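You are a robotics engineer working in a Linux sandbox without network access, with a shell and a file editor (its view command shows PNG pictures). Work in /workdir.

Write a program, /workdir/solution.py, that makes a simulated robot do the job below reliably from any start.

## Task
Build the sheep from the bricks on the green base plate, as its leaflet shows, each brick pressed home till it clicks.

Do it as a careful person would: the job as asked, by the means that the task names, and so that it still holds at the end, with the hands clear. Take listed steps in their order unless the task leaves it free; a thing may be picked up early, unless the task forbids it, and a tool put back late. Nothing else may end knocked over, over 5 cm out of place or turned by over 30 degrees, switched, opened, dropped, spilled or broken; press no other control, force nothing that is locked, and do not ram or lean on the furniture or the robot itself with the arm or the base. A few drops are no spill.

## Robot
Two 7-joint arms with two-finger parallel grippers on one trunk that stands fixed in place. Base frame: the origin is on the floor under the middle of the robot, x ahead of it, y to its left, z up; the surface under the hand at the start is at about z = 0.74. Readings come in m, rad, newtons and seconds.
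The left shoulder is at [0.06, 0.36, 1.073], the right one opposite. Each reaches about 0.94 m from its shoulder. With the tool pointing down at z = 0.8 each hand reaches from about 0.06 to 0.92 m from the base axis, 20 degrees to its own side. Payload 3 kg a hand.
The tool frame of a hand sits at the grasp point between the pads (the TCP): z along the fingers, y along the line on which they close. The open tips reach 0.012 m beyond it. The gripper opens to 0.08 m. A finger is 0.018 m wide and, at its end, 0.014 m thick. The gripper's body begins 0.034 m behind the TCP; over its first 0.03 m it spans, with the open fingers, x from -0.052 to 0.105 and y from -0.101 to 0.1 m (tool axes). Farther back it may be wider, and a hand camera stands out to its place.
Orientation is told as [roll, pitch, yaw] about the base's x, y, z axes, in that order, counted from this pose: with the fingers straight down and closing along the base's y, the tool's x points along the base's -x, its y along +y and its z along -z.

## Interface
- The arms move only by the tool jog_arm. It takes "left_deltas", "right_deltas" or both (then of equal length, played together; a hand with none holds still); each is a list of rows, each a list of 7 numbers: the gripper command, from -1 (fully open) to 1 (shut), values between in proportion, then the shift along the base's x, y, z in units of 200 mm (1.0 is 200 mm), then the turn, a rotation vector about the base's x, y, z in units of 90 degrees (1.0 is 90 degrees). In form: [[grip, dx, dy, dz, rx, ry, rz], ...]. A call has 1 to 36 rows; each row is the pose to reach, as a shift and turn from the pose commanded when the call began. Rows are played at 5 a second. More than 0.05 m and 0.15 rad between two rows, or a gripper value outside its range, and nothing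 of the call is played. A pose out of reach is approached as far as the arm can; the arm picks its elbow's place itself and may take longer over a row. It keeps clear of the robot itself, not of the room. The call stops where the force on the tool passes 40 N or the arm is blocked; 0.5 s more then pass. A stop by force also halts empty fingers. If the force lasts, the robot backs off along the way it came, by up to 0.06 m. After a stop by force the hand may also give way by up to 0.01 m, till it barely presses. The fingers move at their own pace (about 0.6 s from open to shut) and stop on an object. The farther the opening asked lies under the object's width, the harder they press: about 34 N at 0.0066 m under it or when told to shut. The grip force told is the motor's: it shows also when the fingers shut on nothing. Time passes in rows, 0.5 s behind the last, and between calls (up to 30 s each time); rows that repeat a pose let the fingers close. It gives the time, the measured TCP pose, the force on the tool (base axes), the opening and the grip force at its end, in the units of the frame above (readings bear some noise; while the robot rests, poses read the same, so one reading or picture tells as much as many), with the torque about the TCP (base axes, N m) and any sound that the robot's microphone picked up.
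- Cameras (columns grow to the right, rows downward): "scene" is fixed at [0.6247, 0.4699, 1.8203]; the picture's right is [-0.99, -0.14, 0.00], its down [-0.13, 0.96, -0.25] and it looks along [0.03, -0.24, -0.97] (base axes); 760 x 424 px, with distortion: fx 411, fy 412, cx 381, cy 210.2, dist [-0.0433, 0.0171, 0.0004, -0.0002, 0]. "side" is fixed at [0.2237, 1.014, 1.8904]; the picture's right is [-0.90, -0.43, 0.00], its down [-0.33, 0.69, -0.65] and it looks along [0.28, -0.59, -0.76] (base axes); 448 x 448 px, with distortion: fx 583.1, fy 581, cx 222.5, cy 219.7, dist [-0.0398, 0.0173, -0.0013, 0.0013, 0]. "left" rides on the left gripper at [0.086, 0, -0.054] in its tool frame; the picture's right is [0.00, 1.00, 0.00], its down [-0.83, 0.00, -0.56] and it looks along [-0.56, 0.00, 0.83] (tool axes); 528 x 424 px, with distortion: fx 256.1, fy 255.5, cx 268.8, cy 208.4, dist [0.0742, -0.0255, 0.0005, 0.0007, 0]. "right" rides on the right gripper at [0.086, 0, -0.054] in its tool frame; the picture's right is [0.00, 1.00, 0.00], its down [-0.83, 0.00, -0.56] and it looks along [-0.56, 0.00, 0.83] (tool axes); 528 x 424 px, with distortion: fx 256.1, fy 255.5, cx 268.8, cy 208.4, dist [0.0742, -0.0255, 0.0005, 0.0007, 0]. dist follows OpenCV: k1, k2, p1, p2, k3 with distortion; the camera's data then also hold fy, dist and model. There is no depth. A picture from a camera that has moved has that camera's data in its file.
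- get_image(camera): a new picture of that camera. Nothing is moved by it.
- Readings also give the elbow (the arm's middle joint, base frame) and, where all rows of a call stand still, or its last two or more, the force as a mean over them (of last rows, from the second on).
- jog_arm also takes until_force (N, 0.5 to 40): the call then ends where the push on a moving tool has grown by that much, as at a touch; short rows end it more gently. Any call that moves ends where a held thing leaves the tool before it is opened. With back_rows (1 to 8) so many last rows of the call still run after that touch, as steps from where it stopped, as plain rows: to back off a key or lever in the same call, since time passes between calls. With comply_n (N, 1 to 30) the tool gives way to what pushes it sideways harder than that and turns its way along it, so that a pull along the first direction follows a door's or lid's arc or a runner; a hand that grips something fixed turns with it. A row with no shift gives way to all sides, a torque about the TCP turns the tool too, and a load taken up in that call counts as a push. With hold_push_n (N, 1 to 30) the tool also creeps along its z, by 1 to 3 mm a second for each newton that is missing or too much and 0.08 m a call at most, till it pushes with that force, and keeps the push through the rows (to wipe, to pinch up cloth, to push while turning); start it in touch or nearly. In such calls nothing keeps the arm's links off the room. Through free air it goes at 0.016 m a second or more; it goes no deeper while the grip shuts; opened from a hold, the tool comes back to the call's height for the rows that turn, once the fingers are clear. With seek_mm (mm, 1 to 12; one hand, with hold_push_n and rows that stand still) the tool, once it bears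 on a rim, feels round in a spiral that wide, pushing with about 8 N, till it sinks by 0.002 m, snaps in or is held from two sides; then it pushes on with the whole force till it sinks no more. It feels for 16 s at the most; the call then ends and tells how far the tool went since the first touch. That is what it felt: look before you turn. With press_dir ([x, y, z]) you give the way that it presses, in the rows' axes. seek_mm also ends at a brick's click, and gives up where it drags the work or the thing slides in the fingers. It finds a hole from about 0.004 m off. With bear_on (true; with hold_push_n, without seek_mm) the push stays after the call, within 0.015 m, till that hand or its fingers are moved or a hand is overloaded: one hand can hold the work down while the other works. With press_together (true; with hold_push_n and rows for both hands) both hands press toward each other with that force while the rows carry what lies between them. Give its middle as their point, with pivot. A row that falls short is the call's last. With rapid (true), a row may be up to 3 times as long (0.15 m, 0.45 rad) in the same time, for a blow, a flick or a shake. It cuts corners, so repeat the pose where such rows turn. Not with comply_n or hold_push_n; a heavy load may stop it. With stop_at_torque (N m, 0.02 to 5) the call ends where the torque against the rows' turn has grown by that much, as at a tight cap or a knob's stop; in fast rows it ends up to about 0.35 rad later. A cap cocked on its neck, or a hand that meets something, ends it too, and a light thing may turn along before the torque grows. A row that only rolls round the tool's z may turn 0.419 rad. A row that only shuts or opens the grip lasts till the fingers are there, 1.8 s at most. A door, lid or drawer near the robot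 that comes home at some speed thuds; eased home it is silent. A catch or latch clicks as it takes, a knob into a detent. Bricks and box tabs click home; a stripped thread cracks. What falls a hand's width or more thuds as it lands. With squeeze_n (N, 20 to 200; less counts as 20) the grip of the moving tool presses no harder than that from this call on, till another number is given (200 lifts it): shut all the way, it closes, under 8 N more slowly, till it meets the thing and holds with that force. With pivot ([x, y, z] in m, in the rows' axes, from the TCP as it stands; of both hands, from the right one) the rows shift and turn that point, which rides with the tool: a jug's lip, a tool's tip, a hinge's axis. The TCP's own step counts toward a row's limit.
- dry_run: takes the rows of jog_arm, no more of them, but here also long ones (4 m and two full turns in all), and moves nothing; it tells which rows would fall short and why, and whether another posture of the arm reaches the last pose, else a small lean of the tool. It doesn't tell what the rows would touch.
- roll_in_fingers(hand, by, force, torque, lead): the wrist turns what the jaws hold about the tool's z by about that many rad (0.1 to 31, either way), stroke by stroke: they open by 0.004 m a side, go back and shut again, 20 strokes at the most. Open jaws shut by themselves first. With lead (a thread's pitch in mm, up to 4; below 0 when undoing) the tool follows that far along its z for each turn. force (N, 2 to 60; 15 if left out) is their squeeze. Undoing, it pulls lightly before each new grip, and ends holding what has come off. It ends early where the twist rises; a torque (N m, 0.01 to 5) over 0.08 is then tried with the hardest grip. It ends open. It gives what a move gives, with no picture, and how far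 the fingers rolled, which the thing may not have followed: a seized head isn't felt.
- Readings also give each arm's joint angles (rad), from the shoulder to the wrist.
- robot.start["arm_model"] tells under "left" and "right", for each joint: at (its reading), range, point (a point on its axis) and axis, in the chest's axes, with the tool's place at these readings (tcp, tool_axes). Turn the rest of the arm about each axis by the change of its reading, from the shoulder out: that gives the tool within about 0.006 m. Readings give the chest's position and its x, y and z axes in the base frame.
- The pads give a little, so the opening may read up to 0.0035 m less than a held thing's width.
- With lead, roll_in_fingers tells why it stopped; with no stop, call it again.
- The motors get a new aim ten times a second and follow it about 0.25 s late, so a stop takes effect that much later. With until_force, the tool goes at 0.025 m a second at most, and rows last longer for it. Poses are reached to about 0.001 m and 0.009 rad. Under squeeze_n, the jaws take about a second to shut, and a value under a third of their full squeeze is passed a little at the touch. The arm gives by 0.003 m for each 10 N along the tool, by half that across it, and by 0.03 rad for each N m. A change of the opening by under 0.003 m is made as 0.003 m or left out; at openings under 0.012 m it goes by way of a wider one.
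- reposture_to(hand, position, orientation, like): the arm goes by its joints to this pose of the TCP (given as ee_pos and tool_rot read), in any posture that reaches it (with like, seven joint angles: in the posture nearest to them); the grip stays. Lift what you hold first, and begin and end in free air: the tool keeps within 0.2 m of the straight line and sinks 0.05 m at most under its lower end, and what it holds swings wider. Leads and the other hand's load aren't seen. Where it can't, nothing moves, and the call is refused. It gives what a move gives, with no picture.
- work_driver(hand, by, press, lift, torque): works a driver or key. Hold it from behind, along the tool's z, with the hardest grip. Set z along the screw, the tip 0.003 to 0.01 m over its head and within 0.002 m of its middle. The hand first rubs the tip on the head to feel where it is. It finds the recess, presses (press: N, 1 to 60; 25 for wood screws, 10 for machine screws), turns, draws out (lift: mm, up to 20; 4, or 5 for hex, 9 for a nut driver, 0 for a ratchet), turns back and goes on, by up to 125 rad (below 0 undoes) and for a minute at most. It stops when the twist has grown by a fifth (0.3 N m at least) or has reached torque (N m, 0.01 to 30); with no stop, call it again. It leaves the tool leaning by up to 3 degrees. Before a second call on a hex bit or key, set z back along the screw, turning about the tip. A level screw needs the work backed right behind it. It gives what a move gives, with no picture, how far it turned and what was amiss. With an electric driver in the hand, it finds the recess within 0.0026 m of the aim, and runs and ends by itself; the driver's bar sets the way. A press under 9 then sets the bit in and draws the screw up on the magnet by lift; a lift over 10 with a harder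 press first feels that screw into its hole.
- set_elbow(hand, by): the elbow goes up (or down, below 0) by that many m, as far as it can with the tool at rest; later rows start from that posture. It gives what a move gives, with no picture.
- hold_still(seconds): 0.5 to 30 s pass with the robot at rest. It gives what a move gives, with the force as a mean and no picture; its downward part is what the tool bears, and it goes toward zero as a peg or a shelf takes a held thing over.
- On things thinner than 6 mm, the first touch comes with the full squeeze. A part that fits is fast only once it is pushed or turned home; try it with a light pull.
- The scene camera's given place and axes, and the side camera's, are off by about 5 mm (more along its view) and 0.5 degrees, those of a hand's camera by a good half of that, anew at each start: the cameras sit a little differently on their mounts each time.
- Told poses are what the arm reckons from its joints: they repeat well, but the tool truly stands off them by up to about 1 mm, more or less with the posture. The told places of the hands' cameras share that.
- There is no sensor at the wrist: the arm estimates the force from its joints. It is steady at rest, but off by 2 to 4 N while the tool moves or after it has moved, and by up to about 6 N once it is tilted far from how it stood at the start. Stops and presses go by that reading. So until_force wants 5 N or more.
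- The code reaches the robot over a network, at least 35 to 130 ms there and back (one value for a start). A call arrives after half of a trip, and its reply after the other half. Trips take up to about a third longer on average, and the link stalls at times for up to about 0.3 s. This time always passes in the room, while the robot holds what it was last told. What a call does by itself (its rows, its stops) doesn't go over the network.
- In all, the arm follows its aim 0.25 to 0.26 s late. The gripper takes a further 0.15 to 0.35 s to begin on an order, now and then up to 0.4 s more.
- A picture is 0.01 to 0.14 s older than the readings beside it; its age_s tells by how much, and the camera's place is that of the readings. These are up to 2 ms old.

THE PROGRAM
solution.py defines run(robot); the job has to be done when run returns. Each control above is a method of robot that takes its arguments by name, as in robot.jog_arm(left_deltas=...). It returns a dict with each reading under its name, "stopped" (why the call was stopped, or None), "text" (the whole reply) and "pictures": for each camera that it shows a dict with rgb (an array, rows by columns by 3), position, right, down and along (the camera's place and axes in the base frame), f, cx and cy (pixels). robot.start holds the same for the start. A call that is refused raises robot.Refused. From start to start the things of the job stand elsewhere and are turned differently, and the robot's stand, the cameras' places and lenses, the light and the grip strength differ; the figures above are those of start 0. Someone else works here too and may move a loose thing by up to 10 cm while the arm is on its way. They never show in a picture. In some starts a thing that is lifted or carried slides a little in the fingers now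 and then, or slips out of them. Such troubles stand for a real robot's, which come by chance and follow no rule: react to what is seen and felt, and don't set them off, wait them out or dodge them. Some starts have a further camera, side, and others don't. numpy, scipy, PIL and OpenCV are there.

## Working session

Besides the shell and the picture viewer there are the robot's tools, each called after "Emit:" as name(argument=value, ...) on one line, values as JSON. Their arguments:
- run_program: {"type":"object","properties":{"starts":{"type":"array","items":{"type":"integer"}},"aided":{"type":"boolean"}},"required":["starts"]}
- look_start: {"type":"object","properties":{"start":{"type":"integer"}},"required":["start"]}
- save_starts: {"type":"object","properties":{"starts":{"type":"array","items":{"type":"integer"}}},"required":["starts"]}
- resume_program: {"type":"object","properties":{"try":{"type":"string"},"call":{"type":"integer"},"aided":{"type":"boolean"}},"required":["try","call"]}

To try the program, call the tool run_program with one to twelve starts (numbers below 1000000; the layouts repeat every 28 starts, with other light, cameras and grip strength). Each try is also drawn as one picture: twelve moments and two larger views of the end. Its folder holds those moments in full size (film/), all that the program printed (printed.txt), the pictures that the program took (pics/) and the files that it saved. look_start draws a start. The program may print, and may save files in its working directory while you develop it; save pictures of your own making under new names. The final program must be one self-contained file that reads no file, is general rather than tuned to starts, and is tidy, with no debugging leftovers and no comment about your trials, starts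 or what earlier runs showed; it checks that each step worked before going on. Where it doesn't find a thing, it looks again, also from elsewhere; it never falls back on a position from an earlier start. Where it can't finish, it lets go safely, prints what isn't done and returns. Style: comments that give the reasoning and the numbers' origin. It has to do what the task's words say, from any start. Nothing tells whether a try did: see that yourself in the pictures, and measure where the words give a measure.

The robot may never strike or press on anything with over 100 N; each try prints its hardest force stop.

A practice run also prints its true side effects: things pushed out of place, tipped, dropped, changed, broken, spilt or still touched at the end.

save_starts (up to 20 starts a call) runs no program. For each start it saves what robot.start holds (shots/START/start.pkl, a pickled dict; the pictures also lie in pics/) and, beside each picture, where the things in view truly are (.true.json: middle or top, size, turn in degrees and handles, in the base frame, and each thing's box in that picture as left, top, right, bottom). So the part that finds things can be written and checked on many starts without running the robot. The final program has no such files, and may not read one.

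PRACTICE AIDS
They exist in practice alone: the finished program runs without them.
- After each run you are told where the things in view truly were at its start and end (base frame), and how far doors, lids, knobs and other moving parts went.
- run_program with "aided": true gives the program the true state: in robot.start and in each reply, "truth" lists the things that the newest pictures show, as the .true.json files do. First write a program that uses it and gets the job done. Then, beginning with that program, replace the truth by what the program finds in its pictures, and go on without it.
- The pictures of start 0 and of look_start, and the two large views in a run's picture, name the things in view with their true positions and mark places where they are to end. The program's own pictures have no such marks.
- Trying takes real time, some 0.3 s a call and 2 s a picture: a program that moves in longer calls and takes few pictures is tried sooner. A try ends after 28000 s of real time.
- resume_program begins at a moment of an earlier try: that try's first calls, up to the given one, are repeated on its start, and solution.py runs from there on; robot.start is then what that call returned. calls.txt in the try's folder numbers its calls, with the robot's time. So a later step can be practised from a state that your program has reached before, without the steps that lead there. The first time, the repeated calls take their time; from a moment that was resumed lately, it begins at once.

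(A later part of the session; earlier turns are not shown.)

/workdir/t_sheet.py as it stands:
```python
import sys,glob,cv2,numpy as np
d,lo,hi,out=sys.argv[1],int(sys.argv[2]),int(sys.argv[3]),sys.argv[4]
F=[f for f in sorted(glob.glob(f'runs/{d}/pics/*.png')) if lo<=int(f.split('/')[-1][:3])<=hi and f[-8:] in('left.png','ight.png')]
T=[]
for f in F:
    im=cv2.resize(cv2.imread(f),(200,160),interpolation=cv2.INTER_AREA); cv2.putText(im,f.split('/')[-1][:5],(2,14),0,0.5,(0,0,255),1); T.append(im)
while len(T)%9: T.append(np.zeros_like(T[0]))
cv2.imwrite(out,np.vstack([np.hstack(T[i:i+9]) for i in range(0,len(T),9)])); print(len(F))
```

Emit:
run_program(starts=[141,143,145,146,147,150,153,154,157,160,164,166], aided=false)

```text
start 141: the program ran to its end; ended at 680 s after 458 calls; force stops 0; side effects: none; picture: runs/032_start141/film.png
truly, at the start (base frame, m): green base plate middle [0.492, 0.226, 0.745], turned 120.0 degrees; black two-by-two brick middle [0.632, 0.223, 0.752], turned 120.0 degrees; black two-by-two brick middle [0.699, 0.241, 0.752], turned -117.0 degrees; white two-by-six building plate middle [0.676, 0.44, 0.745], turned 19.0 degrees; white two-by-four brick middle [0.733, 0.346, 0.752], turned 14.0 degrees; white two-by-four brick middle [0.653, 0.518, 0.752], turned 139.0 degrees; white two-by-four brick middle [0.596, 0.062, 0.752], turned -89.0 degrees; white two-by-two sloped brick middle [0.85, 0.645, 0.752], turned 74.0 degrees; white two-by-two brick middle [0.75, 0.059, 0.752], turned 36.0 degrees; white two-by-four building plate middle [0.653, 0.606, 0.745], turned 114.0 degrees; red two-by-two building plate middle [0.474, 0.047, 0.745], turned 102.0 degrees; black two-by-three brick middle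 [0.643, 0.339, 0.752], turned 18.0 degrees; black one-by-four building plate middle [0.526, 0.456, 0.745], turned 91.0 degrees; black two-by-two sloped brick middle [0.746, 0.139, 0.752], turned 57.0 degrees; white one-by-two brick middle [0.473, 0.444, 0.752], turned 165.0 degrees; yellow round brick middle [0.873, -0.01, 0.752], turned 66.0 degrees
truly, at the end (base frame, m): green base plate middle [0.492, 0.228, 0.745], turned 121.0 degrees; black two-by-two brick middle [0.508, 0.201, 0.758], turned 121.0 degrees; black two-by-two brick middle [0.475, 0.256, 0.758], turned -149.0 degrees; white two-by-six building plate middle [0.492, 0.228, 0.771], turned -59.0 degrees; white two-by-four brick middle [0.475, 0.256, 0.784], turned -59.0 degrees; white two-by-four brick middle [0.492, 0.228, 0.803], turned 121.0 degrees; white two-by-four brick middle [0.508, 0.201, 0.784], turned -59.0 degrees; white two-by-two sloped brick middle [0.516, 0.187, 0.803], turned -59.0 degrees; white two-by-two brick middle [0.467, 0.27, 0.803], turned 31.0 degrees; white two-by-four building plate middle [0.492, 0.228, 0.816], turned 121.0 degrees; red two-by-two building plate middle [0.467, 0.27, 0.816], turned 121.0 degrees; black two-by-three brick middle [0.463, 0.277, 0.829], turned -59.0 degrees; black one-by-four building plate middle [0.471, 0.263, 0.842], turned 30.0 degrees; black two-by-two sloped brick middle [0.459, 0.284, 0.848], turned 121.0 degrees; white one-by-two brick middle [0.471, 0.263, 0.854], turned -149.0 degrees; yellow round brick middle [0.552, 0.19, 0.758], turned 31.0 degrees
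The sheep is built.

start 143: the program ran to its end; ended at 676 s after 432 calls; force stops 0; side effects: none; picture: runs/032_start143/film.png
truly, at the start (base frame, m): green base plate middle [0.563, 0.164, 0.745], turned -85.0 degrees; black two-by-two brick middle [0.364, 0.309, 0.752], turned 162.0 degrees; black two-by-two brick middle [0.664, 0.225, 0.752], turned -32.0 degrees; white two-by-six building plate middle [0.65, 0.331, 0.745], turned -80.0 degrees; white two-by-four brick middle [0.598, 0.439, 0.752], turned -59.0 degrees; white two-by-four brick middle [0.756, 0.608, 0.752], turned 147.0 degrees; white two-by-four brick middle [0.625, -0.047, 0.752], turned -1.0 degrees; white two-by-two sloped brick middle [0.42, 0.393, 0.752], turned -10.0 degrees; white two-by-two brick middle [0.883, -0.044, 0.752], turned 25.0 degrees; white two-by-four building plate middle [0.575, 0.546, 0.745], turned -153.0 degrees; red two-by-two building plate middle [0.392, 0.046, 0.745], turned 89.0 degrees; black two-by-three brick middle [0.527, -0.051, 0.752], turned -157.0 degrees; black one-by-four building plate middle [0.717, 0.521, 0.745], turned -10.0 degrees; black two-by-two sloped brick middle [0.665, 0.156, 0.752], turned -94.0 degrees; white one-by-two brick middle [0.496, 0.399, 0.752], turned 97.0 degrees; yellow round brick middle [0.458, 0.207, 0.752], turned -16.0 degrees
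truly, at the end (base frame, m): green base plate middle [0.632, 0.071, 0.745], turned 1.0 degrees; black two-by-two brick middle [0.364, 0.309, 0.752], turned 162.0 degrees; black two-by-two brick middle [0.668, 0.04, 0.762], turned 90.0 degrees; white two-by-six building plate middle [0.65, 0.331, 0.745], turned -80.0 degrees; white two-by-four brick middle [0.598, 0.439, 0.752], turned -59.0 degrees; white two-by-four brick middle [0.756, 0.608, 0.752], turned 147.0 degrees; white two-by-four brick middle [0.625, -0.047, 0.752], turned -1.0 degrees; white two-by-two sloped brick middle [0.42, 0.393, 0.752], turned -10.0 degrees; white two-by-two brick middle [0.883, -0.044, 0.752], turned 25.0 degrees; white two-by-four building plate middle [0.575, 0.546, 0.745], turned -153.0 degrees; red two-by-two building plate middle [0.392, 0.046, 0.745], turned 89.0 degrees; black two-by-three brick middle [0.527, -0.051, 0.752], turned -157.0 degrees; black one-by-four building plate middle [0.717, 0.521, 0.745], turned -10.0 degrees; black two-by-two sloped brick middle [0.681, 0.143, 0.752], turned -155.0 degrees; white one-by-two brick middle [0.496, 0.399, 0.752], turned 97.0 degrees; yellow round brick middle [0.458, 0.207, 0.752], turned -16.0 degrees
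Starting afresh: the base plate isn't where it was.
Starting afresh: the base plate can't be found.
Starting afresh: the base plate can't be found.
Starting afresh: the base plate can't be found.
Starting afresh: the base plate can't be found.
Starting afresh: the base plate can't be found.
Starting afresh: the base plate can't be found.
Starting afresh: the base plate can't be found.
Starting afresh: the base plate can't be found.
Starting afresh: the base plate can't be found.
Starting afresh: the base plate can't be found.
Giving up: the base plate can't be found. Not built in: black 2x2 brick, black 2x2 brick, white 2x6 plate, white 2x4 brick, white 2x4 brick, white slope, white 2x4 brick, white 2x2 brick, white 2x4 plate, red 2x2 plate, black 2x3 brick, black 1x4 plate, black slope, white 1x2 brick, yellow round brick.

start 145: the program ran to its end; ended at 715 s after 495 calls; force stops 0; side effects: none; picture: runs/032_start145/film.png
truly, at the start (base frame, m): green base plate middle [0.519, 0.372, 0.745], turned -103.0 degrees; black two-by-two brick middle [0.617, 0.604, 0.752], turned -53.0 degrees; black two-by-two brick middle [0.741, 0.274, 0.752], turned 101.0 degrees; white two-by-six building plate middle [0.663, 0.253, 0.745], turned -91.0 degrees; white two-by-four brick middle [0.692, 0.354, 0.752], turned -36.0 degrees; white two-by-four brick middle [0.381, 0.723, 0.752], turned -55.0 degrees; white two-by-four brick middle [0.494, 0.035, 0.752], turned 136.0 degrees; white two-by-two sloped brick middle [0.774, 0.54, 0.752], turned -63.0 degrees; white two-by-two brick middle [0.655, -0.052, 0.752], turned -49.0 degrees; white two-by-four building plate middle [0.705, 0.604, 0.745], turned -71.0 degrees; red two-by-two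 building plate middle [0.737, 0.421, 0.745], turned 170.0 degrees; black two-by-three brick middle [0.588, -0.012, 0.752], turned -66.0 degrees; black one-by-four building plate middle [0.504, 0.613, 0.745], turned -44.0 degrees; black two-by-two sloped brick middle [0.45, 0.111, 0.752], turned 154.0 degrees; white one-by-two brick middle [0.831, 0.692, 0.752], turned -43.0 degrees; yellow round brick middle [0.388, 0.296, 0.752], turned 109.0 degrees
truly, at the end (base frame, m): green base plate middle [0.515, 0.373, 0.745], turned -103.0 degrees; black two-by-two brick middle [0.508, 0.342, 0.758], turned -102.0 degrees; black two-by-two brick middle [0.522, 0.404, 0.758], turned 167.0 degrees; white two-by-six building plate middle [0.515, 0.373, 0.771], turned -102.0 degrees; white two-by-four brick middle [0.522, 0.404, 0.784], turned -102.0 degrees; white two-by-four brick middle [0.515, 0.373, 0.803], turned -103.0 degrees; white two-by-four brick middle [0.508, 0.342, 0.784], turned -103.0 degrees; white two-by-two sloped brick middle [0.525, 0.42, 0.803], turned 78.0 degrees; white two-by-two brick middle [0.504, 0.326, 0.803], turned -12.0 degrees; white two-by-four building plate middle [0.515, 0.373, 0.816], turned -103.0 degrees; red two-by-two building plate middle [0.504, 0.326, 0.816], turned 78.0 degrees; black two-by-three brick middle [0.502, 0.318, 0.829], turned -102.0 degrees; black one-by-four building plate middle [0.506, 0.334, 0.841], turned -12.0 degrees; black two-by-two sloped brick middle [0.501, 0.311, 0.848], turned -102.0 degrees; white one-by-two brick middle [0.506, 0.334, 0.854], turned -12.0 degrees; yellow round brick middle [0.497, 0.442, 0.758], turned 168.0 degrees
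Starting afresh: the white 2x6 plate isn't where it was.
Starting afresh: the white 2x4 brick doesn't sit right in the fingers.
Trying again: the white 2x4 brick has missed its studs.
The sheep is built.

start 146: the program ran to its end; ended at 810 s after 543 calls; force stops 0; side effects: none; picture: runs/032_start146/film.png
truly, at the start (base frame, m): green base plate middle [0.597, 0.359, 0.745], turned 27.0 degrees; black two-by-two brick middle [0.685, 0.223, 0.752], turned -11.0 degrees; black two-by-two brick middle [0.758, 0.324, 0.752], turned 19.0 degrees; white two-by-six building plate middle [0.679, 0.151, 0.745], turned -165.0 degrees; white two-by-four brick middle [0.497, 0.474, 0.752], turned -10.0 degrees; white two-by-four brick middle [0.567, 0.637, 0.752], turned -57.0 degrees; white two-by-four brick middle [0.377, 0.262, 0.752], turned -103.0 degrees; white two-by-two sloped brick middle [0.79, 0.596, 0.752], turned 44.0 degrees; white two-by-two brick middle [0.575, 0.063, 0.752], turned 95.0 degrees; white two-by-four building plate middle [0.676, 0.547, 0.745], turned 104.0 degrees; red two-by-two building plate middle [0.394, 0.174, 0.745], turned -108.0 degrees; black two-by-three brick middle [0.435, 0.349, 0.752], turned -83.0 degrees; black one-by-four building plate middle [0.696, 0.709, 0.745], turned -80.0 degrees; black two-by-two sloped brick middle [0.533, 0.173, 0.752], turned 100.0 degrees; white one-by-two brick middle [0.791, 0.698, 0.752], turned -87.0 degrees; yellow round brick middle [0.704, 0.071, 0.752], turned -71.0 degrees
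truly, at the end (base frame, m): green base plate middle [0.598, 0.362, 0.745], turned 23.0 degrees; black two-by-two brick middle [0.628, 0.374, 0.758], turned 23.0 degrees; black two-by-two brick middle [0.569, 0.349, 0.758], turned 23.0 degrees; white two-by-six building plate middle [0.598, 0.362, 0.771], turned -157.0 degrees; white two-by-four brick middle [0.628, 0.374, 0.784], turned 23.0 degrees; white two-by-four brick middle [0.598, 0.362, 0.803], turned -157.0 degrees; white two-by-four brick middle [0.569, 0.349, 0.784], turned -157.0 degrees; white two-by-two sloped brick middle [0.642, 0.381, 0.803], turned 23.0 degrees; white two-by-two brick middle [0.554, 0.343, 0.803], turned 113.0 degrees; white two-by-four building plate middle [0.598, 0.362, 0.816], turned 23.0 degrees; red two-by-two building plate middle [0.554, 0.343, 0.816], turned -67.0 degrees; black two-by-three brick middle [0.546, 0.34, 0.828], turned -157.0 degrees; black one-by-four building plate middle [0.561, 0.346, 0.841], turned -67.0 degrees; black two-by-two sloped brick middle [0.539, 0.337, 0.848], turned -157.0 degrees; white one-by-two brick middle [0.561, 0.346, 0.854], turned -68.0 degrees; yellow round brick middle [0.644, 0.416, 0.758], turned -67.0 degrees
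Starting afresh: the black 2x3 brick isn't where it was.
Trying again: the black 2x3 brick has missed its studs.
Trying again: the black 2x3 brick has missed its studs.
Trying again: the black 2x3 brick has missed its studs.
Trying again: the black 2x3 brick has missed its studs.
The sheep is built.

start 147: the program ran to its end; ended at 793 s after 502 calls; force stops 0; side effects: none; picture: runs/032_start147/film.png
truly, at the start (base frame, m): green base plate middle [0.548, 0.291, 0.745], turned 87.0 degrees; black two-by-two brick middle [0.439, 0.257, 0.752], turned -27.0 degrees; black two-by-two brick middle [0.677, 0.178, 0.752], turned -38.0 degrees; white two-by-six building plate middle [0.687, -0.141, 0.745], turned 179.0 degrees; white two-by-four brick middle [0.517, 0.418, 0.752], turned -25.0 degrees; white two-by-four brick middle [0.605, 0.557, 0.752], turned 162.0 degrees; white two-by-four brick middle [0.752, -0.214, 0.752], turned -30.0 degrees; white two-by-two sloped brick middle [0.736, 0.295, 0.752], turned -96.0 degrees; white two-by-two brick middle [0.593, 0.02, 0.752], turned -170.0 degrees; white two-by-four building plate middle [0.676, 0.106, 0.745], turned -138.0 degrees; red two-by-two building plate middle [0.531, 0.147, 0.745], turned 120.0 degrees; black two-by-three brick middle [0.445, 0.161, 0.752], turned -62.0 degrees; black one-by-four building plate middle [0.626, 0.294, 0.745], turned -94.0 degrees; black two-by-two sloped brick middle [0.775, -0.024, 0.752], turned -136.0 degrees; white one-by-two brick middle [0.915, 0.464, 0.752], turned -122.0 degrees; yellow round brick middle [0.713, -0.054, 0.752], turned 21.0 degrees
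truly, at the end (base frame, m): green base plate middle [0.547, 0.291, 0.745], turned 87.0 degrees; black two-by-two brick middle [0.549, 0.323, 0.758], turned -3.0 degrees; black two-by-two brick middle [0.545, 0.259, 0.758], turned -3.0 degrees; white two-by-six building plate middle [0.547, 0.291, 0.771], turned -93.0 degrees; white two-by-four brick middle [0.549, 0.323, 0.784], turned -93.0 degrees; white two-by-four brick middle [0.545, 0.259, 0.784], turned 87.0 degrees; white two-by-four brick middle [0.547, 0.291, 0.803], turned 87.0 degrees; white two-by-two sloped brick middle [0.55, 0.339, 0.803], turned 87.0 degrees; white two-by-two brick middle [0.544, 0.243, 0.803], turned -93.0 degrees; white two-by-four building plate middle [0.547, 0.291, 0.816], turned -93.0 degrees; red two-by-two building plate middle [0.544, 0.243, 0.816], turned 177.0 degrees; black two-by-three brick middle [0.543, 0.235, 0.829], turned -93.0 degrees; black one-by-four building plate middle [0.544, 0.251, 0.841], turned -4.0 degrees; black two-by-two sloped brick middle [0.543, 0.227, 0.848], turned -93.0 degrees; white one-by-two brick middle [0.544, 0.251, 0.854], turned 177.0 degrees; yellow round brick middle [0.519, 0.357, 0.758], turned -4.0 degrees
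The sheep is built.

start 150: the program ran to its end; ended at 609 s after 428 calls; force stops 0; side effects: none; picture: runs/032_start150/film.png
truly, at the start (base frame, m): green base plate middle [0.438, 0.468, 0.745], turned -119.0 degrees; black two-by-two brick middle [0.693, 0.489, 0.752], turned 56.0 degrees; black two-by-two brick middle [0.721, 0.235, 0.752], turned -48.0 degrees; white two-by-six building plate middle [0.731, 0.34, 0.745], turned -4.0 degrees; white two-by-four brick middle [0.781, 0.682, 0.752], turned 97.0 degrees; white two-by-four brick middle [0.733, 0.598, 0.752], turned 150.0 degrees; white two-by-four brick middle [0.59, 0.181, 0.752], turned 74.0 degrees; white two-by-two sloped brick middle [0.502, 0.767, 0.752], turned 64.0 degrees; white two-by-two brick middle [0.605, 0.254, 0.752], turned -32.0 degrees; white two-by-four building plate middle [0.482, 0.673, 0.745], turned -51.0 degrees; red two-by-two building plate middle [0.766, 0.122, 0.745], turned 84.0 degrees; black two-by-three brick middle [0.489, 0.287, 0.752], turned 49.0 degrees; black one-by-four building plate middle [0.611, 0.415, 0.745], turned 58.0 degrees; black two-by-two sloped brick middle [0.476, 0.134, 0.752], turned 67.0 degrees; white one-by-two brick middle [0.652, 0.724, 0.752], turned -133.0 degrees; yellow round brick middle [0.614, 0.067, 0.752], turned 99.0 degrees
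truly, at the end (base frame, m): green base plate middle [0.434, 0.473, 0.745], turned -118.0 degrees; black two-by-two brick middle [0.45, 0.501, 0.758], turned 62.0 degrees; black two-by-two brick middle [0.419, 0.445, 0.758], turned -28.0 degrees; white two-by-six building plate middle [0.434, 0.473, 0.771], turned 62.0 degrees; white two-by-four brick middle [0.434, 0.473, 0.803], turned 62.0 degrees; white two-by-four brick middle [0.449, 0.501, 0.784], turned 62.0 degrees; white two-by-four brick middle [0.419, 0.445, 0.784], turned 62.0 degrees; white two-by-two sloped brick middle [0.457, 0.515, 0.803], turned 62.0 degrees; white two-by-two brick middle [0.412, 0.431, 0.803], turned -28.0 degrees; white two-by-four building plate middle [0.434, 0.473, 0.816], turned -118.0 degrees; red two-by-two building plate middle [0.412, 0.431, 0.816], turned 152.0 degrees; black two-by-three brick middle [0.408, 0.424, 0.828], turned 62.0 degrees; black one-by-four building plate middle [0.415, 0.438, 0.841], turned 152.0 degrees; black two-by-two sloped brick middle [0.404, 0.417, 0.848], turned -118.0 degrees; white one-by-two brick middle [0.415, 0.438, 0.854], turned 152.0 degrees; yellow round brick middle [0.436, 0.545, 0.758], turned 152.0 degrees
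The sheep is built.

start 153: the program ran to its end; ended at 734 s after 487 calls; force stops 0; side effects: none; picture: runs/032_start153/film.png
truly, at the start (base frame, m): green base plate middle [0.614, 0.33, 0.745], turned -2.0 degrees; black two-by-two brick middle [0.622, 0.57, 0.752], turned -91.0 degrees; black two-by-two brick middle [0.58, 0.241, 0.752], turned 108.0 degrees; white two-by-six building plate middle [0.58, 0.102, 0.745], turned -98.0 degrees; white two-by-four brick middle [0.371, 0.597, 0.752], turned 25.0 degrees; white two-by-four brick middle [0.782, 0.531, 0.752], turned 31.0 degrees; white two-by-four brick middle [0.632, -0.07, 0.752], turned 161.0 degrees; white two-by-two sloped brick middle [0.587, 0.645, 0.752], turned -72.0 degrees; white two-by-two brick middle [0.691, 0.181, 0.752], turned 70.0 degrees; white two-by-four building plate middle [0.567, 0.5, 0.745], turned 22.0 degrees; red two-by-two building plate middle [0.661, 0.121, 0.745], turned 97.0 degrees; black two-by-three brick middle [0.411, 0.148, 0.752], turned -158.0 degrees; black one-by-four building plate middle [0.417, 0.479, 0.745], turned 138.0 degrees; black two-by-two sloped brick middle [0.676, 0.043, 0.752], turned 32.0 degrees; white one-by-two brick middle [0.677, 0.416, 0.752], turned 69.0 degrees; yellow round brick middle [0.435, 0.246, 0.752], turned 12.0 degrees
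truly, at the end (base frame, m): green base plate middle [0.617, 0.331, 0.745], turned -1.0 degrees; black two-by-two brick middle [0.649, 0.331, 0.758], turned -91.0 degrees; black two-by-two brick middle [0.585, 0.332, 0.758], turned 179.0 degrees; white two-by-six building plate middle [0.617, 0.331, 0.771], turned -1.0 degrees; white two-by-four brick middle [0.585, 0.331, 0.784], turned -1.0 degrees; white two-by-four brick middle [0.617, 0.331, 0.803], turned -1.0 degrees; white two-by-four brick middle [0.649, 0.331, 0.784], turned 179.0 degrees; white two-by-two sloped brick middle [0.569, 0.332, 0.803], turned 179.0 degrees; white two-by-two brick middle [0.665, 0.33, 0.803], turned 89.0 degrees; white two-by-four building plate middle [0.617, 0.331, 0.816], turned -1.0 degrees; red two-by-two building plate middle [0.665, 0.33, 0.816], turned 89.0 degrees; black two-by-three brick middle [0.673, 0.33, 0.829], turned 179.0 degrees; black one-by-four building plate middle [0.657, 0.33, 0.841], turned 90.0 degrees; black two-by-two sloped brick middle [0.681, 0.33, 0.848], turned -1.0 degrees; white one-by-two brick middle [0.657, 0.33, 0.854], turned 89.0 degrees; yellow round brick middle [0.552, 0.3, 0.758], turned 89.0 degrees
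Starting afresh: the black 2x3 brick doesn't sit right in the fingers.
Starting afresh: the black 2x3 brick doesn't sit right in the fingers.
The sheep is built.

start 154: the program ran to its end; ended at 752 s after 509 calls; force stops 0; side effects: none; picture: runs/032_start154/film.png
truly, at the start (base frame, m): green base plate middle [0.521, 0.252, 0.745], turned 104.0 degrees; black two-by-two brick middle [0.812, 0.517, 0.752], turned 112.0 degrees; black two-by-two brick middle [0.719, 0.245, 0.752], turned 40.0 degrees; white two-by-six building plate middle [0.722, 0.141, 0.745], turned -140.0 degrees; white two-by-four brick middle [0.715, 0.352, 0.752], turned 175.0 degrees; white two-by-four brick middle [0.762, 0.627, 0.752], turned -140.0 degrees; white two-by-four brick middle [0.792, 0.279, 0.752], turned -2.0 degrees; white two-by-two sloped brick middle [0.874, 0.134, 0.752], turned 86.0 degrees; white two-by-two brick middle [0.653, 0.013, 0.752], turned 10.0 degrees; white two-by-four building plate middle [0.792, 0.423, 0.745], turned 117.0 degrees; red two-by-two building plate middle [0.532, 0.117, 0.745], turned 106.0 degrees; black two-by-three brick middle [0.793, -0.032, 0.752], turned 110.0 degrees; black one-by-four building plate middle [0.69, 0.437, 0.745], turned 120.0 degrees; black two-by-two sloped brick middle [0.569, -0.04, 0.752], turned -166.0 degrees; white one-by-two brick middle [0.62, 0.454, 0.752], turned -180.0 degrees; yellow round brick middle [0.66, 0.244, 0.752], turned -168.0 degrees
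truly, at the end (base frame, m): green base plate middle [0.575, 0.233, 0.745], turned 109.0 degrees; black two-by-two brick middle [0.565, 0.264, 0.758], turned 109.0 degrees; black two-by-two brick middle [0.585, 0.203, 0.758], turned 19.0 degrees; white two-by-six building plate middle [0.575, 0.233, 0.771], turned -71.0 degrees; white two-by-four brick middle [0.585, 0.203, 0.784], turned 109.0 degrees; white two-by-four brick middle [0.575, 0.233, 0.803], turned 109.0 degrees; white two-by-four brick middle [0.565, 0.264, 0.784], turned -71.0 degrees; white two-by-two sloped brick middle [0.591, 0.188, 0.803], turned -71.0 degrees; white two-by-two brick middle [0.56, 0.279, 0.803], turned 19.0 degrees; white two-by-four building plate middle [0.575, 0.233, 0.816], turned 109.0 degrees; red two-by-two building plate middle [0.56, 0.279, 0.816], turned -161.0 degrees; black two-by-three brick middle [0.558, 0.287, 0.829], turned -71.0 degrees; black one-by-four building plate middle [0.563, 0.272, 0.841], turned 19.0 degrees; black two-by-two sloped brick middle [0.556, 0.294, 0.848], turned 109.0 degrees; white one-by-two brick middle [0.563, 0.272, 0.854], turned -161.0 degrees; yellow round brick middle [0.626, 0.183, 0.758], turned -162.0 degrees
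Starting afresh: the base plate isn't where it was.
Starting afresh: the white 2x4 brick doesn't sit right in the fingers.
The sheep is built.

start 157: the program ran to its end; ended at 809 s after 545 calls; force stops 0; side effects: none; picture: runs/032_start157/film.png
truly, at the start (base frame, m): green base plate middle [0.517, 0.158, 0.745], turned 177.0 degrees; black two-by-two brick middle [0.609, 0.56, 0.752], turned 20.0 degrees; black two-by-two brick middle [0.831, -0.041, 0.752], turned 111.0 degrees; white two-by-six building plate middle [0.805, 0.069, 0.745], turned -168.0 degrees; white two-by-four brick middle [0.551, 0.391, 0.752], turned -176.0 degrees; white two-by-four brick middle [0.652, 0.481, 0.752], turned -108.0 degrees; white two-by-four brick middle [0.537, 0.035, 0.752], turned -153.0 degrees; white two-by-two sloped brick middle [0.673, 0.332, 0.752], turned 15.0 degrees; white two-by-two brick middle [0.352, 0.044, 0.752], turned -179.0 degrees; white two-by-four building plate middle [0.45, 0.309, 0.745], turned -147.0 degrees; red two-by-two building plate middle [0.646, 0.127, 0.745], turned -78.0 degrees; black two-by-three brick middle [0.708, 0.276, 0.752], turned -162.0 degrees; black one-by-four building plate middle [0.67, 0.569, 0.745], turned -61.0 degrees; black two-by-two sloped brick middle [0.626, -0.098, 0.752], turned -22.0 degrees; white one-by-two brick middle [0.727, 0.447, 0.752], turned -53.0 degrees; yellow round brick middle [0.655, 0.004, 0.752], turned 172.0 degrees
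truly, at the end (base frame, m): green base plate middle [0.518, 0.16, 0.745], turned 176.0 degrees; black two-by-two brick middle [0.55, 0.158, 0.758], turned -4.0 degrees; black two-by-two brick middle [0.486, 0.162, 0.758], turned 176.0 degrees; white two-by-six building plate middle [0.518, 0.16, 0.771], turned 176.0 degrees; white two-by-four brick middle [0.486, 0.162, 0.784], turned 176.0 degrees; white two-by-four brick middle [0.518, 0.16, 0.803], turned 176.0 degrees; white two-by-four brick middle [0.55, 0.158, 0.784], turned 176.0 degrees; white two-by-two sloped brick middle [0.566, 0.157, 0.803], turned -4.0 degrees; white two-by-two brick middle [0.47, 0.163, 0.803], turned 176.0 degrees; white two-by-four building plate middle [0.518, 0.16, 0.816], turned 176.0 degrees; red two-by-two building plate middle [0.47, 0.163, 0.816], turned -94.0 degrees; black two-by-three brick middle [0.462, 0.163, 0.829], turned 176.0 degrees; black one-by-four building plate middle [0.478, 0.162, 0.841], turned -93.0 degrees; black two-by-two sloped brick middle [0.454, 0.164, 0.848], turned 176.0 degrees; white one-by-two brick middle [0.478, 0.162, 0.854], turned -94.0 degrees; yellow round brick middle [0.584, 0.188, 0.758], turned 177.0 degrees
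Trying again: the red 2x2 plate has missed its studs.
Trying again: the white 1x2 brick has missed its studs.
The sheep is built.

start 160: the program ran to its end; ended at 721 s after 492 calls; force stops 0; side effects: none; picture: runs/032_start160/film.png
truly, at the start (base frame, m): green base plate middle [0.564, 0.218, 0.745], turned -12.0 degrees; black two-by-two brick middle [0.693, 0.255, 0.752], turned 81.0 degrees; black two-by-two brick middle [0.716, -0.07, 0.752], turned 94.0 degrees; white two-by-six building plate middle [0.624, 0.046, 0.745], turned 111.0 degrees; white two-by-four brick middle [0.789, 0.329, 0.752], turned 159.0 degrees; white two-by-four brick middle [0.631, 0.489, 0.752], turned 10.0 degrees; white two-by-four brick middle [0.799, 0.134, 0.752], turned -96.0 degrees; white two-by-two sloped brick middle [0.652, 0.425, 0.752], turned -119.0 degrees; white two-by-two brick middle [0.709, 0.038, 0.752], turned 161.0 degrees; white two-by-four building plate middle [0.465, 0.585, 0.745], turned 3.0 degrees; red two-by-two building plate middle [0.779, 0.221, 0.745], turned 159.0 degrees; black two-by-three brick middle [0.577, 0.336, 0.752], turned 83.0 degrees; black one-by-four building plate middle [0.873, 0.53, 0.745], turned -62.0 degrees; black two-by-two sloped brick middle [0.809, -0.134, 0.752], turned -20.0 degrees; white one-by-two brick middle [0.721, 0.338, 0.752], turned -91.0 degrees; yellow round brick middle [0.461, -0.025, 0.752], turned 97.0 degrees
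truly, at the end (base frame, m): green base plate middle [0.564, 0.217, 0.745], turned -12.0 degrees; black two-by-two brick middle [0.595, 0.21, 0.758], turned 78.0 degrees; black two-by-two brick middle [0.533, 0.224, 0.758], turned 78.0 degrees; white two-by-six building plate middle [0.564, 0.217, 0.771], turned 168.0 degrees; white two-by-four brick middle [0.533, 0.224, 0.784], turned 168.0 degrees; white two-by-four brick middle [0.564, 0.217, 0.803], turned -12.0 degrees; white two-by-four brick middle [0.595, 0.21, 0.784], turned -12.0 degrees; white two-by-two sloped brick middle [0.611, 0.207, 0.803], turned -12.0 degrees; white two-by-two brick middle [0.517, 0.227, 0.803], turned 168.0 degrees; white two-by-four building plate middle [0.564, 0.217, 0.816], turned -12.0 degrees; red two-by-two building plate middle [0.517, 0.227, 0.816], turned 168.0 degrees; black two-by-three brick middle [0.509, 0.229, 0.828], turned -12.0 degrees; black one-by-four building plate middle [0.525, 0.225, 0.841], turned -102.0 degrees; black two-by-two sloped brick middle [0.501, 0.23, 0.848], turned 168.0 degrees; white one-by-two brick middle [0.525, 0.225, 0.854], turned -102.0 degrees; yellow round brick middle [0.633, 0.235, 0.758], turned 168.0 degrees
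Starting afresh: the white 2x4 brick isn't where it was.
Trying again: the black 1x4 plate has missed its studs.
The sheep is built.

start 164: the program ran to its end; ended at 750 s after 484 calls; force stops 0; side effects: none; picture: runs/032_start164/film.png
truly, at the start (base frame, m): green base plate middle [0.495, 0.328, 0.745], turned 98.0 degrees; black two-by-two brick middle [0.601, 0.316, 0.752], turned 64.0 degrees; black two-by-two brick middle [0.604, -0.005, 0.752], turned 127.0 degrees; white two-by-six building plate middle [0.528, 0.117, 0.745], turned 153.0 degrees; white two-by-four brick middle [0.652, 0.438, 0.752], turned 152.0 degrees; white two-by-four brick middle [0.752, 0.407, 0.752], turned -50.0 degrees; white two-by-four brick middle [0.641, 0.088, 0.752], turned 157.0 degrees; white two-by-two sloped brick middle [0.675, 0.293, 0.752], turned 15.0 degrees; white two-by-two brick middle [0.736, 0.101, 0.752], turned -116.0 degrees; white two-by-four building plate middle [0.667, 0.515, 0.745], turned 31.0 degrees; red two-by-two building plate middle [0.784, 0.282, 0.745], turned -102.0 degrees; black two-by-three brick middle [0.788, -0.031, 0.752], turned 95.0 degrees; black one-by-four building plate middle [0.772, 0.516, 0.745], turned 138.0 degrees; black two-by-two sloped brick middle [0.711, -0.088, 0.752], turned -139.0 degrees; white one-by-two brick middle [0.779, 0.341, 0.752], turned -26.0 degrees; yellow round brick middle [0.539, 0.202, 0.752], turned -16.0 degrees
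truly, at the end (base frame, m): green base plate middle [0.492, 0.331, 0.745], turned 98.0 degrees; black two-by-two brick middle [0.497, 0.299, 0.758], turned 98.0 degrees; black two-by-two brick middle [0.488, 0.363, 0.758], turned -172.0 degrees; white two-by-six building plate middle [0.492, 0.331, 0.771], turned 98.0 degrees; white two-by-four brick middle [0.497, 0.299, 0.784], turned 98.0 degrees; white two-by-four brick middle [0.488, 0.363, 0.784], turned -82.0 degrees; white two-by-four brick middle [0.492, 0.331, 0.803], turned 98.0 degrees; white two-by-two sloped brick middle [0.499, 0.284, 0.803], turned -82.0 degrees; white two-by-two brick middle [0.485, 0.379, 0.803], turned -82.0 degrees; white two-by-four building plate middle [0.492, 0.331, 0.816], turned 98.0 degrees; red two-by-two building plate middle [0.485, 0.379, 0.816], turned -172.0 degrees; black two-by-three brick middle [0.484, 0.387, 0.829], turned 98.0 degrees; black one-by-four building plate middle [0.486, 0.371, 0.841], turned -171.0 degrees; black two-by-two sloped brick middle [0.483, 0.395, 0.848], turned 98.0 degrees; white one-by-two brick middle [0.486, 0.371, 0.854], turned 9.0 degrees; yellow round brick middle [0.533, 0.272, 0.758], turned 8.0 degrees
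Starting afresh: the black 1x4 plate has slipped out of the fingers.
The sheep is built.

start 166: the program ran to its end; ended at 641 s after 470 calls; force stops 0; side effects: none; picture: runs/032_start166/film.png
truly, at the start (base frame, m): green base plate middle [0.61, 0.389, 0.745], turned 81.0 degrees; black two-by-two brick middle [0.774, 0.597, 0.752], turned -130.0 degrees; black two-by-two brick middle [0.617, 0.108, 0.752], turned -8.0 degrees; white two-by-six building plate middle [0.752, 0.273, 0.745], turned -158.0 degrees; white two-by-four brick middle [0.803, 0.375, 0.752], turned 17.0 degrees; white two-by-four brick middle [0.457, 0.541, 0.752], turned 49.0 degrees; white two-by-four brick middle [0.602, 0.188, 0.752], turned -1.0 degrees; white two-by-two sloped brick middle [0.48, 0.365, 0.752], turned 53.0 degrees; white two-by-two brick middle [0.557, 0.095, 0.752], turned -176.0 degrees; white two-by-four building plate middle [0.723, 0.407, 0.745], turned 46.0 degrees; red two-by-two building plate middle [0.697, -0.057, 0.745], turned 126.0 degrees; black two-by-three brick middle [0.792, 0.08, 0.752], turned -120.0 degrees; black one-by-four building plate middle [0.395, 0.363, 0.745], turned -6.0 degrees; black two-by-two sloped brick middle [0.484, 0.271, 0.752], turned -33.0 degrees; white one-by-two brick middle [0.75, 0.477, 0.752], turned -44.0 degrees; yellow round brick middle [0.612, -0.047, 0.752], turned -174.0 degrees
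truly, at the end (base frame, m): green base plate middle [0.606, 0.391, 0.745], turned 81.0 degrees; black two-by-two brick middle [0.611, 0.422, 0.758], turned 171.0 degrees; black two-by-two brick middle [0.601, 0.359, 0.758], turned -9.0 degrees; white two-by-six building plate middle [0.606, 0.391, 0.771], turned -99.0 degrees; white two-by-four brick middle [0.611, 0.422, 0.784], turned 81.0 degrees; white two-by-four brick middle [0.606, 0.391, 0.803], turned 81.0 degrees; white two-by-four brick middle [0.601, 0.359, 0.784], turned 81.0 degrees; white two-by-two sloped brick middle [0.614, 0.438, 0.803], turned 81.0 degrees; white two-by-two brick middle [0.598, 0.343, 0.803], turned -99.0 degrees; white two-by-four building plate middle [0.606, 0.391, 0.816], turned 81.0 degrees; red two-by-two building plate middle [0.598, 0.343, 0.816], turned 171.0 degrees; black two-by-three brick middle [0.597, 0.336, 0.829], turned -100.0 degrees; black one-by-four building plate middle [0.599, 0.351, 0.841], turned -10.0 degrees; black two-by-two sloped brick middle [0.595, 0.328, 0.848], turned -100.0 degrees; white one-by-two brick middle [0.599, 0.351, 0.854], turned -10.0 degrees; yellow round brick middle [0.584, 0.459, 0.758], turned -99.0 degrees
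Trying again: the red 2x2 plate has missed its studs.
Trying again: the red 2x2 plate has missed its studs.
Trying again: the red 2x2 plate has missed its studs.
The sheep is built.
```

```bash
cd /workdir && cp solution.py final_b.py && python3 t_sheet.py 032_start143 1 200 sheet143.png; sed -n 40,110p runs/032_start143/calls.txt | paste - - - -
```

```text
58
40 67.1 s get_image	41 70.1 s jog_arm	42 70.2 s get_image	43 75.2 s jog_arm
44 76.4 s jog_arm	45 76.5 s get_image	46 81.3 s jog_arm	47 82.6 s jog_arm
48 82.7 s get_image	49 87.2 s jog_arm	50 88.4 s jog_arm	51 89.7 s jog_arm
52 89.9 s get_image	53 92.6 s jog_arm	54 93.6 s jog_arm	55 93.8 s get_image
56 95.9 s jog_arm	57 97.9 s jog_arm	58 100.7 s jog_arm	59 102.5 s jog_arm
60 103.8 s jog_arm	61 106.9 s jog_arm	62 108.3 s jog_arm	63 110.4 s jog_arm
64 112.2 s jog_arm	65 114.0 s jog_arm	66 115.6 s jog_arm	67 117.6 s jog_arm
68 117.8 s get_image	69 119.5 s jog_arm	70 121.6 s jog_arm	71 124.2 s jog_arm
72 126.1 s jog_arm	73 127.4 s jog_arm	74 130.4 s jog_arm	75 131.4 s jog_arm
76 131.6 s get_image	77 133.0 s jog_arm	78 134.0 s jog_arm	79 135.3 s jog_arm
80 135.4 s get_image	81 136.8 s jog_arm	82 138.0 s jog_arm	83 139.1 s jog_arm
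84 140.1 s jog_arm	85 141.2 s jog_arm	86 142.2 s jog_arm	87 143.2 s jog_arm
88 143.4 s get_image	89 144.8 s jog_arm	90 149.0 s jog_arm	91 150.3 s jog_arm
92 150.4 s get_image	93 153.0 s jog_arm	94 153.1 s get_image	95 157.3 s jog_arm
96 158.5 s set_elbow	97 158.6 s get_image	98 160.7 s jog_arm	99 160.8 s get_image
100 164.2 s jog_arm	101 164.3 s get_image	102 166.3 s jog_arm	103 166.5 s get_image
104 170.4 s jog_arm	105 170.5 s get_image	106 172.8 s jog_arm	107 172.9 s get_image
108 177.4 s jog_arm	109 179.4 s jog_arm	110 179.6 s get_image	
```

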